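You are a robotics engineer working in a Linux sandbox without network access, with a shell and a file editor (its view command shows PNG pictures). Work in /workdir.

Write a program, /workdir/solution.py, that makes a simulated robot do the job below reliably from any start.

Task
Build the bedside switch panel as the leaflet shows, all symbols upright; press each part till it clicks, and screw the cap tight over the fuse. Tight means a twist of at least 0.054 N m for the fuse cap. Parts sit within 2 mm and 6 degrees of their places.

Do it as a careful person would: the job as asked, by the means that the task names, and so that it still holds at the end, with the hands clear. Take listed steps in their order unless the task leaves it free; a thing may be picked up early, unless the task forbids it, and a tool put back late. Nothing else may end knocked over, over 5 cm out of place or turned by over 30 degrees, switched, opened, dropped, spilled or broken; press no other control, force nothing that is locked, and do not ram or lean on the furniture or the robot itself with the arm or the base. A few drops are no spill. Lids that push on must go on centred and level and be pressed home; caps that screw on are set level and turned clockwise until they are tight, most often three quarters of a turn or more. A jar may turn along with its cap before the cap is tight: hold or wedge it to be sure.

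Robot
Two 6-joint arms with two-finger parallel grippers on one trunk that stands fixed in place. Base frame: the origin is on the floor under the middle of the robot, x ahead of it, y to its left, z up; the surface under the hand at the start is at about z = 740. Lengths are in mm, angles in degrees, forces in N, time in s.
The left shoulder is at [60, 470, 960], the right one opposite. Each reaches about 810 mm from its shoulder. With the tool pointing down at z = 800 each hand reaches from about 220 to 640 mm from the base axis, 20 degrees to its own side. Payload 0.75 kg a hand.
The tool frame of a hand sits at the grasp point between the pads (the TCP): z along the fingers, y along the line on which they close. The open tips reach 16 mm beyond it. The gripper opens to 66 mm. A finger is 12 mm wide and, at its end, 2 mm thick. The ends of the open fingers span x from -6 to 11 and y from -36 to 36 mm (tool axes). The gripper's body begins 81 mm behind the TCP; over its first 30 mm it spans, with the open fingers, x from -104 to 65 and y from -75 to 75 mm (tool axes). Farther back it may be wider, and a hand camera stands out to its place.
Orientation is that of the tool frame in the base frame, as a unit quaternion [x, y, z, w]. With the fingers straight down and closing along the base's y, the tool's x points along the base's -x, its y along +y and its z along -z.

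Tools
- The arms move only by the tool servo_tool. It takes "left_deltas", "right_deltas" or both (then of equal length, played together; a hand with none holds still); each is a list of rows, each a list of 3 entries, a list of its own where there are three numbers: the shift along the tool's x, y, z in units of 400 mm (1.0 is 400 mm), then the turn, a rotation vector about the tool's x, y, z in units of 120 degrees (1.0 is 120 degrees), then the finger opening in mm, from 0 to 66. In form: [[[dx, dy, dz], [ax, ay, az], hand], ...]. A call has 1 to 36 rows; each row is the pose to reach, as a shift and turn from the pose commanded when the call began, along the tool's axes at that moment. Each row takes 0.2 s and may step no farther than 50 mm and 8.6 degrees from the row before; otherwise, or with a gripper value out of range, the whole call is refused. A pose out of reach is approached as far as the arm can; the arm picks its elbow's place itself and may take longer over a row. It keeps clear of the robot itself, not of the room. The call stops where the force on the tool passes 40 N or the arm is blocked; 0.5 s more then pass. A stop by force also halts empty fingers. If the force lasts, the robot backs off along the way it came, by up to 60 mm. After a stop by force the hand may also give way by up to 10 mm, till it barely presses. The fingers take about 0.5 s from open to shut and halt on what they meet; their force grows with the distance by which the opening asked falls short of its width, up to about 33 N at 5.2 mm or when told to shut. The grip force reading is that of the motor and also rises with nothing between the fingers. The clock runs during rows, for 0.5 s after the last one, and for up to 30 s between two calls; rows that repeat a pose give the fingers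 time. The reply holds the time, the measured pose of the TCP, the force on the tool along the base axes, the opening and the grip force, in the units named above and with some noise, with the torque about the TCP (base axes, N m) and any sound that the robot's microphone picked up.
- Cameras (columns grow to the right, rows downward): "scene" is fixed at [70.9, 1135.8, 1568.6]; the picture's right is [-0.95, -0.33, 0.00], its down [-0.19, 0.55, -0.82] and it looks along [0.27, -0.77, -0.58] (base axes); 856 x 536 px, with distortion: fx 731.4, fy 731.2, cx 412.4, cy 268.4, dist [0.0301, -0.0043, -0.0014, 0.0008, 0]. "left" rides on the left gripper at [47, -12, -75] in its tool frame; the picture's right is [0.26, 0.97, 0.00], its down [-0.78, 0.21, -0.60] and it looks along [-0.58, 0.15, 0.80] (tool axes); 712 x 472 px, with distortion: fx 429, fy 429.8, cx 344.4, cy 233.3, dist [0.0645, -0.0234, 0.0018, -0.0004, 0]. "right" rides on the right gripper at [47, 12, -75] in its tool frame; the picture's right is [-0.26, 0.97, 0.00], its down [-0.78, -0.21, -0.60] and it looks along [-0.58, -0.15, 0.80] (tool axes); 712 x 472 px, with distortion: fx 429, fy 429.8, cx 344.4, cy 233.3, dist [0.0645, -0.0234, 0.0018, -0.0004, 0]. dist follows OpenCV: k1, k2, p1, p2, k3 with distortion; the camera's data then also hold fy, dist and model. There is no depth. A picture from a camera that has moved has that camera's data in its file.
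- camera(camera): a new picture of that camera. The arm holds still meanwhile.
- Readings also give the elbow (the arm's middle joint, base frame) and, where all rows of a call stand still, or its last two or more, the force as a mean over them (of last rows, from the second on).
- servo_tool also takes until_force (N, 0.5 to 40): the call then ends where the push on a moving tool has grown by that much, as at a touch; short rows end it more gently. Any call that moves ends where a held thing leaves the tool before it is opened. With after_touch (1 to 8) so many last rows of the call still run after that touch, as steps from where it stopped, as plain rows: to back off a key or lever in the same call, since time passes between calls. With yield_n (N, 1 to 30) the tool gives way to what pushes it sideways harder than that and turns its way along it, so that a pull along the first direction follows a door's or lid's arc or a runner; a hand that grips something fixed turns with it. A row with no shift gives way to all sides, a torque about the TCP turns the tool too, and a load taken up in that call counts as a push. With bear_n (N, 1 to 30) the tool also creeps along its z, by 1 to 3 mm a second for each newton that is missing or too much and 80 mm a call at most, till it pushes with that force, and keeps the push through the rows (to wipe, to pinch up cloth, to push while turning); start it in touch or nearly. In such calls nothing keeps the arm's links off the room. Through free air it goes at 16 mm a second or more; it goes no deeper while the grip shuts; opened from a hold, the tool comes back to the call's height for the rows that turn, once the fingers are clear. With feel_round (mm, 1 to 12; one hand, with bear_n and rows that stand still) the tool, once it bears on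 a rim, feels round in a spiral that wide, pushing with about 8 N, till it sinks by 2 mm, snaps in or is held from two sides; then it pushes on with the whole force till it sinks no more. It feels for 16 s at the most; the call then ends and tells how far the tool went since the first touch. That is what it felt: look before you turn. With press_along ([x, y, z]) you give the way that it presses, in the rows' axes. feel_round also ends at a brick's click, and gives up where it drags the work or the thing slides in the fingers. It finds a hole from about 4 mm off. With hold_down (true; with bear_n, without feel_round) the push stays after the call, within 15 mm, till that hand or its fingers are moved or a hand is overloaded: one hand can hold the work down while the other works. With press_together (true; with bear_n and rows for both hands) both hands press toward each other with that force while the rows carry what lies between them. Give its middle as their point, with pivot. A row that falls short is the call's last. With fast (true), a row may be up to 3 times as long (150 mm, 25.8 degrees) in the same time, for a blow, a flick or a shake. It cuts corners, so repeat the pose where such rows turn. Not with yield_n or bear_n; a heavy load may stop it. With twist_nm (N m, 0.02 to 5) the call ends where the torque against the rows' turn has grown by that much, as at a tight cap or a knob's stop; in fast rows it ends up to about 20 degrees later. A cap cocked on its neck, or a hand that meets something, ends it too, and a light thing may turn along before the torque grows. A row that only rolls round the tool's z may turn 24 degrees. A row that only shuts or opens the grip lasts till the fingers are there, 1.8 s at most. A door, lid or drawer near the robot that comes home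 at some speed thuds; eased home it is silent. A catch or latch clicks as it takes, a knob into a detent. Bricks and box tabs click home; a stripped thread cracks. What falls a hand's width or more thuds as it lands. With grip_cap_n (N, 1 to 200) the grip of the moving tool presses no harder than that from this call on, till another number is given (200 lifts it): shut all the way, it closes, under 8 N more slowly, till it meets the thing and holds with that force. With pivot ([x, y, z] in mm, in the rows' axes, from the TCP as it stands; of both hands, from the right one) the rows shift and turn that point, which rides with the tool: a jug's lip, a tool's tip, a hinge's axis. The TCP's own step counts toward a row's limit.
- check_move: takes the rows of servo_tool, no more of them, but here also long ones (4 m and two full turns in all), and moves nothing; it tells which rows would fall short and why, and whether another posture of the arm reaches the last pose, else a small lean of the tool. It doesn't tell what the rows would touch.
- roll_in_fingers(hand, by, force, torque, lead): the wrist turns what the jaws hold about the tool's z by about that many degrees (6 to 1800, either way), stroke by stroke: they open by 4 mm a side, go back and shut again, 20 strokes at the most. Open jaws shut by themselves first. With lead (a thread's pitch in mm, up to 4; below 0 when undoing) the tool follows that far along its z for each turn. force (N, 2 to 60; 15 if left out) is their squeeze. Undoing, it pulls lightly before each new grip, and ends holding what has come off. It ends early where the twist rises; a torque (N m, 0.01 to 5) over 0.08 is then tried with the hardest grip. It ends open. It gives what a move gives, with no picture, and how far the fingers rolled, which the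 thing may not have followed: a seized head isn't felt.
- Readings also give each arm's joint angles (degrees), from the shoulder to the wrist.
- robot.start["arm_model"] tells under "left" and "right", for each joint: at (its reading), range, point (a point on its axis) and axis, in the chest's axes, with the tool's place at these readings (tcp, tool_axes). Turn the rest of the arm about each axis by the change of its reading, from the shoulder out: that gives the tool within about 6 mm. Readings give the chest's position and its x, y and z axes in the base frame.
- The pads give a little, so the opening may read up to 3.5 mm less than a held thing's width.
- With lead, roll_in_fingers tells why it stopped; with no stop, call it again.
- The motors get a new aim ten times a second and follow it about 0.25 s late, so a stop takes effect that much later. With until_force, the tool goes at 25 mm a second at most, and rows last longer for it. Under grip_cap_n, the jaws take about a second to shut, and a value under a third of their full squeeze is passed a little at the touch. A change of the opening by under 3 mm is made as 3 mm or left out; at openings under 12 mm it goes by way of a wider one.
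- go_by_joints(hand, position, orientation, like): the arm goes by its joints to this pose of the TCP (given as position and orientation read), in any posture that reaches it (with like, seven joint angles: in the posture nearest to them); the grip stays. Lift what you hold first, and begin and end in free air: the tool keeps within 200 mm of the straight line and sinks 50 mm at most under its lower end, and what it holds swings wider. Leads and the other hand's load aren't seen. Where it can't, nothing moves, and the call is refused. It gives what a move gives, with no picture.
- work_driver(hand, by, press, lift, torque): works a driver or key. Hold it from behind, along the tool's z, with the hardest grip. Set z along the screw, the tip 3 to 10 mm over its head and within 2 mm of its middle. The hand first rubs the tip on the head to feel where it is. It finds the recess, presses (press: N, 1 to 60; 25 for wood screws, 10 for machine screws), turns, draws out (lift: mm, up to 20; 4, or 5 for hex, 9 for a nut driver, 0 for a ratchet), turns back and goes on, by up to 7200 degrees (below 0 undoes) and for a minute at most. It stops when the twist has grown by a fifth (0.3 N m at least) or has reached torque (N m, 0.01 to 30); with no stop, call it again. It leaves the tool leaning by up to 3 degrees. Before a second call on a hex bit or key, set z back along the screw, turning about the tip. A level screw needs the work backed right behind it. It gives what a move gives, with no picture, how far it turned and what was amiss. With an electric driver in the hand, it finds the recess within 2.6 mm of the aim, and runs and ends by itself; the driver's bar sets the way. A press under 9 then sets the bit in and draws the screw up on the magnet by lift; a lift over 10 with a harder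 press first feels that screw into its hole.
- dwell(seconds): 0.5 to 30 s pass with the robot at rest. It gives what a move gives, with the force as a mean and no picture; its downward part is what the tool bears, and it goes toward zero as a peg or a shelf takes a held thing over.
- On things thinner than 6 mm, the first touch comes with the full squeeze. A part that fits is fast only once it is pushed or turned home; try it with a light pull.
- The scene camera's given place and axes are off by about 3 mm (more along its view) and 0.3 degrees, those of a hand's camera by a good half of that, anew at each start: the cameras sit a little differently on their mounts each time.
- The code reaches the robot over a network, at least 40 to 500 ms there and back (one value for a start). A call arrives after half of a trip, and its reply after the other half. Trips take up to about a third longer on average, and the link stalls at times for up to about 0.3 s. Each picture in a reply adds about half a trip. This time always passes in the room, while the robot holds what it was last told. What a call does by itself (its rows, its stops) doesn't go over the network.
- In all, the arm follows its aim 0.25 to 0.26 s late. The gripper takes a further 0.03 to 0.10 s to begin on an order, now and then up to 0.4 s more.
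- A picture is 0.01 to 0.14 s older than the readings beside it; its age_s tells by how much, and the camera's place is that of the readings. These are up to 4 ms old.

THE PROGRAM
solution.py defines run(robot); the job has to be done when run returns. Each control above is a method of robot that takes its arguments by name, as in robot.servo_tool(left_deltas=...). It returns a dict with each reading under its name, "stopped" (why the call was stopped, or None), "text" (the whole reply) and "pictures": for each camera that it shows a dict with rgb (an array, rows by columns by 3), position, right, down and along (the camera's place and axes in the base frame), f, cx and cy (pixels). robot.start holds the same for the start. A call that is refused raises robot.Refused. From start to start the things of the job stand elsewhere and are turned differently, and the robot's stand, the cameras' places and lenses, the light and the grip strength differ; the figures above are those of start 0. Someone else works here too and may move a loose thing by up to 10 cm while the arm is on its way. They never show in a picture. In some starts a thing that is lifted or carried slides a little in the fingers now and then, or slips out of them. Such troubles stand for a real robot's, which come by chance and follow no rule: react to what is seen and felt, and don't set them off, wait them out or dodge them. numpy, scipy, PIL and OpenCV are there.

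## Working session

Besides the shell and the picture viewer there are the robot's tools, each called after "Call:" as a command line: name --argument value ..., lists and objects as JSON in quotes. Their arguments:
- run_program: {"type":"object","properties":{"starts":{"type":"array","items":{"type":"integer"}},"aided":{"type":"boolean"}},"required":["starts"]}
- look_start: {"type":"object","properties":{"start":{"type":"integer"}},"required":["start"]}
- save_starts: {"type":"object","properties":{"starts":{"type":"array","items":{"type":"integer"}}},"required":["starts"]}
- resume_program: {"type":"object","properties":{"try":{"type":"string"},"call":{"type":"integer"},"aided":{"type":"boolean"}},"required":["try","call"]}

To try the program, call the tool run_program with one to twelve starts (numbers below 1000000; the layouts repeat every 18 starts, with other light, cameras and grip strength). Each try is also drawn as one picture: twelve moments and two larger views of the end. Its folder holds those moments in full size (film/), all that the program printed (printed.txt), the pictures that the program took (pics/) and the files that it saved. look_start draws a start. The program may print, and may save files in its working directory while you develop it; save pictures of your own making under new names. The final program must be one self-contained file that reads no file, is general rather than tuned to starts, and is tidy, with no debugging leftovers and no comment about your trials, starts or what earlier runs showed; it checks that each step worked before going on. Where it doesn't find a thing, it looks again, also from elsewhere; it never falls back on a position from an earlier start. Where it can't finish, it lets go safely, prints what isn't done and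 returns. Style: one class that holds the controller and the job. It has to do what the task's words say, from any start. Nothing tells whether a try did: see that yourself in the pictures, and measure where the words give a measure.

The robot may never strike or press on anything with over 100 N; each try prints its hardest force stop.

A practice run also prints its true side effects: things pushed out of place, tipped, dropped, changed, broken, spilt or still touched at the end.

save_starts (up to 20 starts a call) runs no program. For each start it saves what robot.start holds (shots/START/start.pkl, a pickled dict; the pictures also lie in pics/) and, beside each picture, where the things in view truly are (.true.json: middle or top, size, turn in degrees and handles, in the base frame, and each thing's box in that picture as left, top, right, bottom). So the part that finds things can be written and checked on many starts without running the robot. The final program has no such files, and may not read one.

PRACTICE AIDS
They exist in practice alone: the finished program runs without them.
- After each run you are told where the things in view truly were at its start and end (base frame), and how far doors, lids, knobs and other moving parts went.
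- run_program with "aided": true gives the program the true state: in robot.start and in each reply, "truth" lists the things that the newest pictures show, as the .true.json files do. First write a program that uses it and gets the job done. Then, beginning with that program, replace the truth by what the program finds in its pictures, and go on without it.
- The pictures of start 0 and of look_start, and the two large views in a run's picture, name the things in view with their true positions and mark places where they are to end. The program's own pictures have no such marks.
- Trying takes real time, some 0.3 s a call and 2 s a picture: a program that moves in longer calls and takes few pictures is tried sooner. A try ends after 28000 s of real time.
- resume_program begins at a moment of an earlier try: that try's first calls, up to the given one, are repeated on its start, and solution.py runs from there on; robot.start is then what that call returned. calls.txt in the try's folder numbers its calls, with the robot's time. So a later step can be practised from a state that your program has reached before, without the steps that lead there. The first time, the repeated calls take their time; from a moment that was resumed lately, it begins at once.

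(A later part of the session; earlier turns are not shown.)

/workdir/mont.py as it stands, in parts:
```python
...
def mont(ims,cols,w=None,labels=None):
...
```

```bash
cd /workdir && cat > an73.py <<'E'
import numpy as np
D={88:(343,33,-92,380,88,379,66,379,43,378,21,377,-13,310,79,309,45,308,23,307,0,307,-22),
89:(338,51,-94,377,104,375,82,374,60,372,37,370,3,306,98,304,64,303,42,301,19,300,-3),
90:(393,18,-102,439,65,434,43,429,22,424,0,417,-33,368,70,361,37,356,15,351,-7,346,-29),
91:(381,136,-86,412,194,413,172,415,149,416,127,419,93,343,178,345,144,347,122,348,99,350,77),
92:(366,1,-88,399,58,400,36,401,13,401,-9,402,-43,330,45,331,11,331,-11,332,-34,333,-56),
93:(357,-9,-87,389,49,390,27,391,4,392,-18,394,-52,319,34,321,0,323,-22,324,-45,325,-67),
94:(343,-6,-80,368,55,372,33,375,11,379,-12,385,-45,301,32,306,-1,310,-23,314,-45,318,-68),
95:(371,-14,-92,409,40,408,18,407,-4,406,-27,405,-61,338,32,337,-1,336,-24,335,-46,334,-69),
96:(342,-28,-81,368,33,372,11,375,-11,379,-34,384,-67,301,11,306,-22,309,-44,313,-67,316,-89),
97:(371,-32,-85,400,27,402,5,404,-18,406,-40,410,-74,332,10,335,-24,337,-46,339,-69,341,-91),
98:(369,27,-89,403,84,403,62,404,39,404,17,405,-17,333,72,334,38,334,15,335,-7,335,-30),
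99:(368,14,-90,404,70,404,47,404,25,403,2,403,-32,334,59,334,25,333,2,333,-20,333,-43),
100:(335,88,-93,373,142,372,120,371,97,370,75,368,41,302,134,301,100,300,78,299,56,297,33),
101:(363,50,-177,420,17,398,17,375,16,353,15,319,13,406,87,372,85,350,84,327,83,305,82),
102:(378,-75,-107,428,-32,421,-53,415,-75,408,-96,399,-128,358,-22,348,-54,341,-76,335,-98,328,-119),
103:(368,34,-93,406,88,405,65,404,43,403,21,401,-13,336,81,334,47,333,24,331,2,330,-20),
104:(373,-23,-88,406,35,407,12,408,-10,409,-33,410,-66,336,20,338,-13,339,-36,340,-58,341,-81),
105:(370,61,-91,406,117,406,94,406,72,405,49,405,15,336,106,336,72,335,50,335,27,335,5)}
S=np.array([((c-2.5)*22.5,r*35) for c,r in [(0,1),(1,1),(2,1),(3,1),(4.5,1),(.5,-1),(2,-1),(3,-1),(4,-1),(5,-1)]])
for k,d in D.items():
    a=np.radians(d[2]); R=np.array([[np.cos(a),-np.sin(a)],[np.sin(a),np.cos(a)]])
    print(k,'%.1f'%np.linalg.norm(np.reshape(d[3:],(-1,2))-d[:2]-S@R.T,axis=1).max(),end='; ')
E
python3 an73.py; echo; cmp solution.py runs/101_start105/solution.py && cmp solution.py runs/097_start88/solution.py && echo same; ls runs/097_start89/pics | tail -30; cat mont.py
```

```text
88 0.9; 89 0.9; 90 1.3; 91 1.0; 92 0.6; 93 0.7; 94 1.1; 95 1.5; 96 0.8; 97 1.0; 98 0.8; 99 1.2; 100 1.1; 101 1.4; 102 1.0; 103 0.9; 104 1.2; 105 1.2; 
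same
765_right.json
765_right.png
774_right.json
774_right.png
789_right.json
789_right.png
791_right.json
791_right.png
798_right.json
798_right.png
828_right.json
828_right.png
834_right.json
834_right.png
862_right.json
862_right.png
869_right.json
869_right.png
899_right.json
899_right.png
903_right.json
903_right.png
916_right.json
916_right.png
926_right.json
926_right.png
936_right.json
936_right.png
952_right.json
952_right.png
import cv2,numpy as np,sys
def mont(ims,cols,w=None,labels=None):
    ims=[cv2.imread(i) if isinstance(i,str) else i for i in ims]
    if w: ims=[cv2.resize(i,(w,int(i.shape[0]*w/i.shape[1])),interpolation=cv2.INTER_AREA if w<i.shape[1] else cv2.INTER_CUBIC) for i in ims]
    H=max(i.shape[0] for i in ims);W=max(i.shape[1] for i in ims)
    rows=(len(ims)+cols-1)//cols
    o=np.zeros((rows*H,cols*W,3),np.uint8)
    for k,i in enumerate(ims):
        if i.ndim==2:i=cv2.cvtColor(i,cv2.COLOR_GRAY2BGR)
        i=i.copy()
        if labels: cv2.putText(i,str(labels[k]),(4,16),0,0.5,(0,255,255),1,cv2.LINE_AA)
        o[k//cols*H:k//cols*H+i.shape[0],k%cols*W:k%cols*W+i.shape[1]]=i
    return o
if __name__=='__main__':
    out,cols,w=sys.argv[1],int(sys.argv[2]),int(sys.argv[3])
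    cv2.imwrite(out,mont(sys.argv[4:],cols,w or None,[a.split('/')[-1][:-4] if a.count('runs') else a for a in sys.argv[4:]]))
```

```bash
cd /workdir && cat > an74.py <<'E'
import glob,os,cv2,numpy as np
from mont import mont
ims,labs=[],[]
for s in (89,90,91,95,97,99,100,101,102,103):
    d=glob.glob(f'runs/*_start{s}')[-1]
    P=sorted((int(os.path.basename(f).split('_')[0]),f) for f in glob.glob(d+'/pics/*.png') if 'scene' not in f)
    n=[p[0] for p in P]
    # two regrip pictures lie 4..8 apart, after a long stroke
    ks=[k for k in range(len(n)-16,len(n)-2) if n[k+1]-n[k]>20 and 3<n[k+2]-n[k+1]<10]
    k=ks[0]
    for j in (k-2,):
        ims.append(cv2.imread(P[j][1])); labs.append(f'{s}: {n[j]}')
cv2.imwrite('v/m.png',mont(ims,4,400,labs))
E
python3 an74.py
```

```text
(no output)
```

View /workdir/v/m.png

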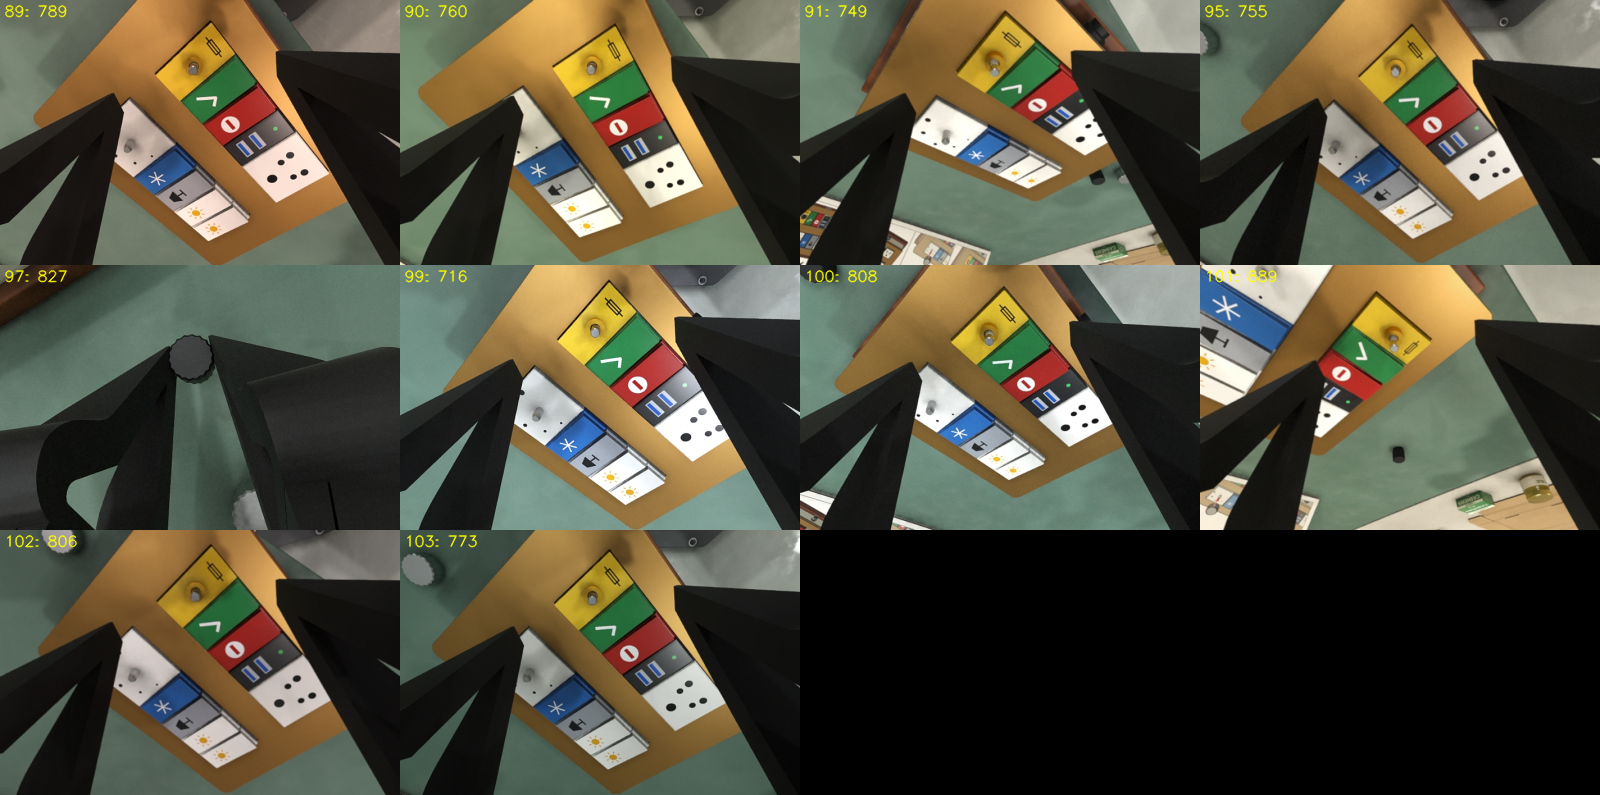

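```bash
cd /workdir && python3 - <<'E'
import glob,os,cv2
from mont import mont
P=sorted((int(os.path.basename(f).split('_')[0]),f) for f in glob.glob('runs/099_start97/pics/*.png') if 'scene' not in f)
k=[p[0] for p in P].index(827)
Q=P[k-4:k]
cv2.imwrite('v/m.png',mont([q[1] for q in Q],4,400,[q[0] for q in Q]))
E
grep -n "#" solution.py | grep -i "start\b\|trial\|run \|debug\|todo" ; grep -n "print(" solution.py; awk 'length>120' solution.py | wc -l
```

```text
2021:            print('The cap has come down but does not feel tight.')
2157:        print(f'{what}: {setback}')
2178:            print('The panel does not look as it should.')
2192:            print('Not fitted: ' + ', '.join(left))
2194:            print('A part has not clicked home.')
2196:            print('The panel is built.')
0
```

View /workdir/v/m.png

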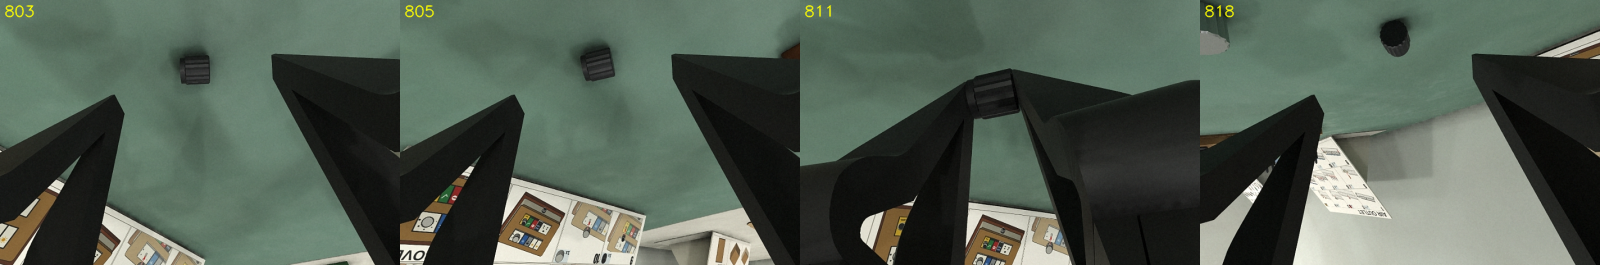

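```bash
cd /workdir && python3 - <<'E'
import glob,os,cv2
from mont import mont
P=sorted((int(os.path.basename(f).split('_')[0]),f) for f in glob.glob('runs/099_start97/pics/*.png') if 'scene' not in f)
k=[p[0] for p in P].index(803)
Q=P[k-4:k]
cv2.imwrite('v/m.png',mont([q[1] for q in Q],4,400,[q[0] for q in Q]))
E
```

```text
(no output)
```

View /workdir/v/m.png

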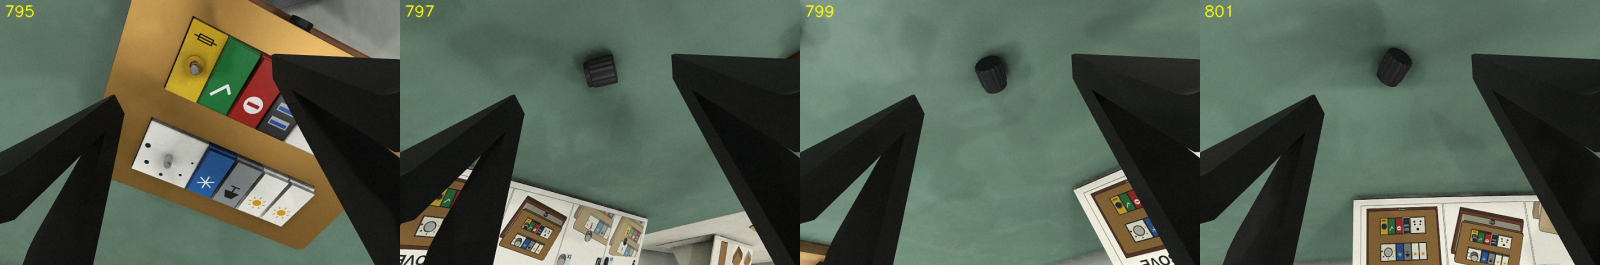

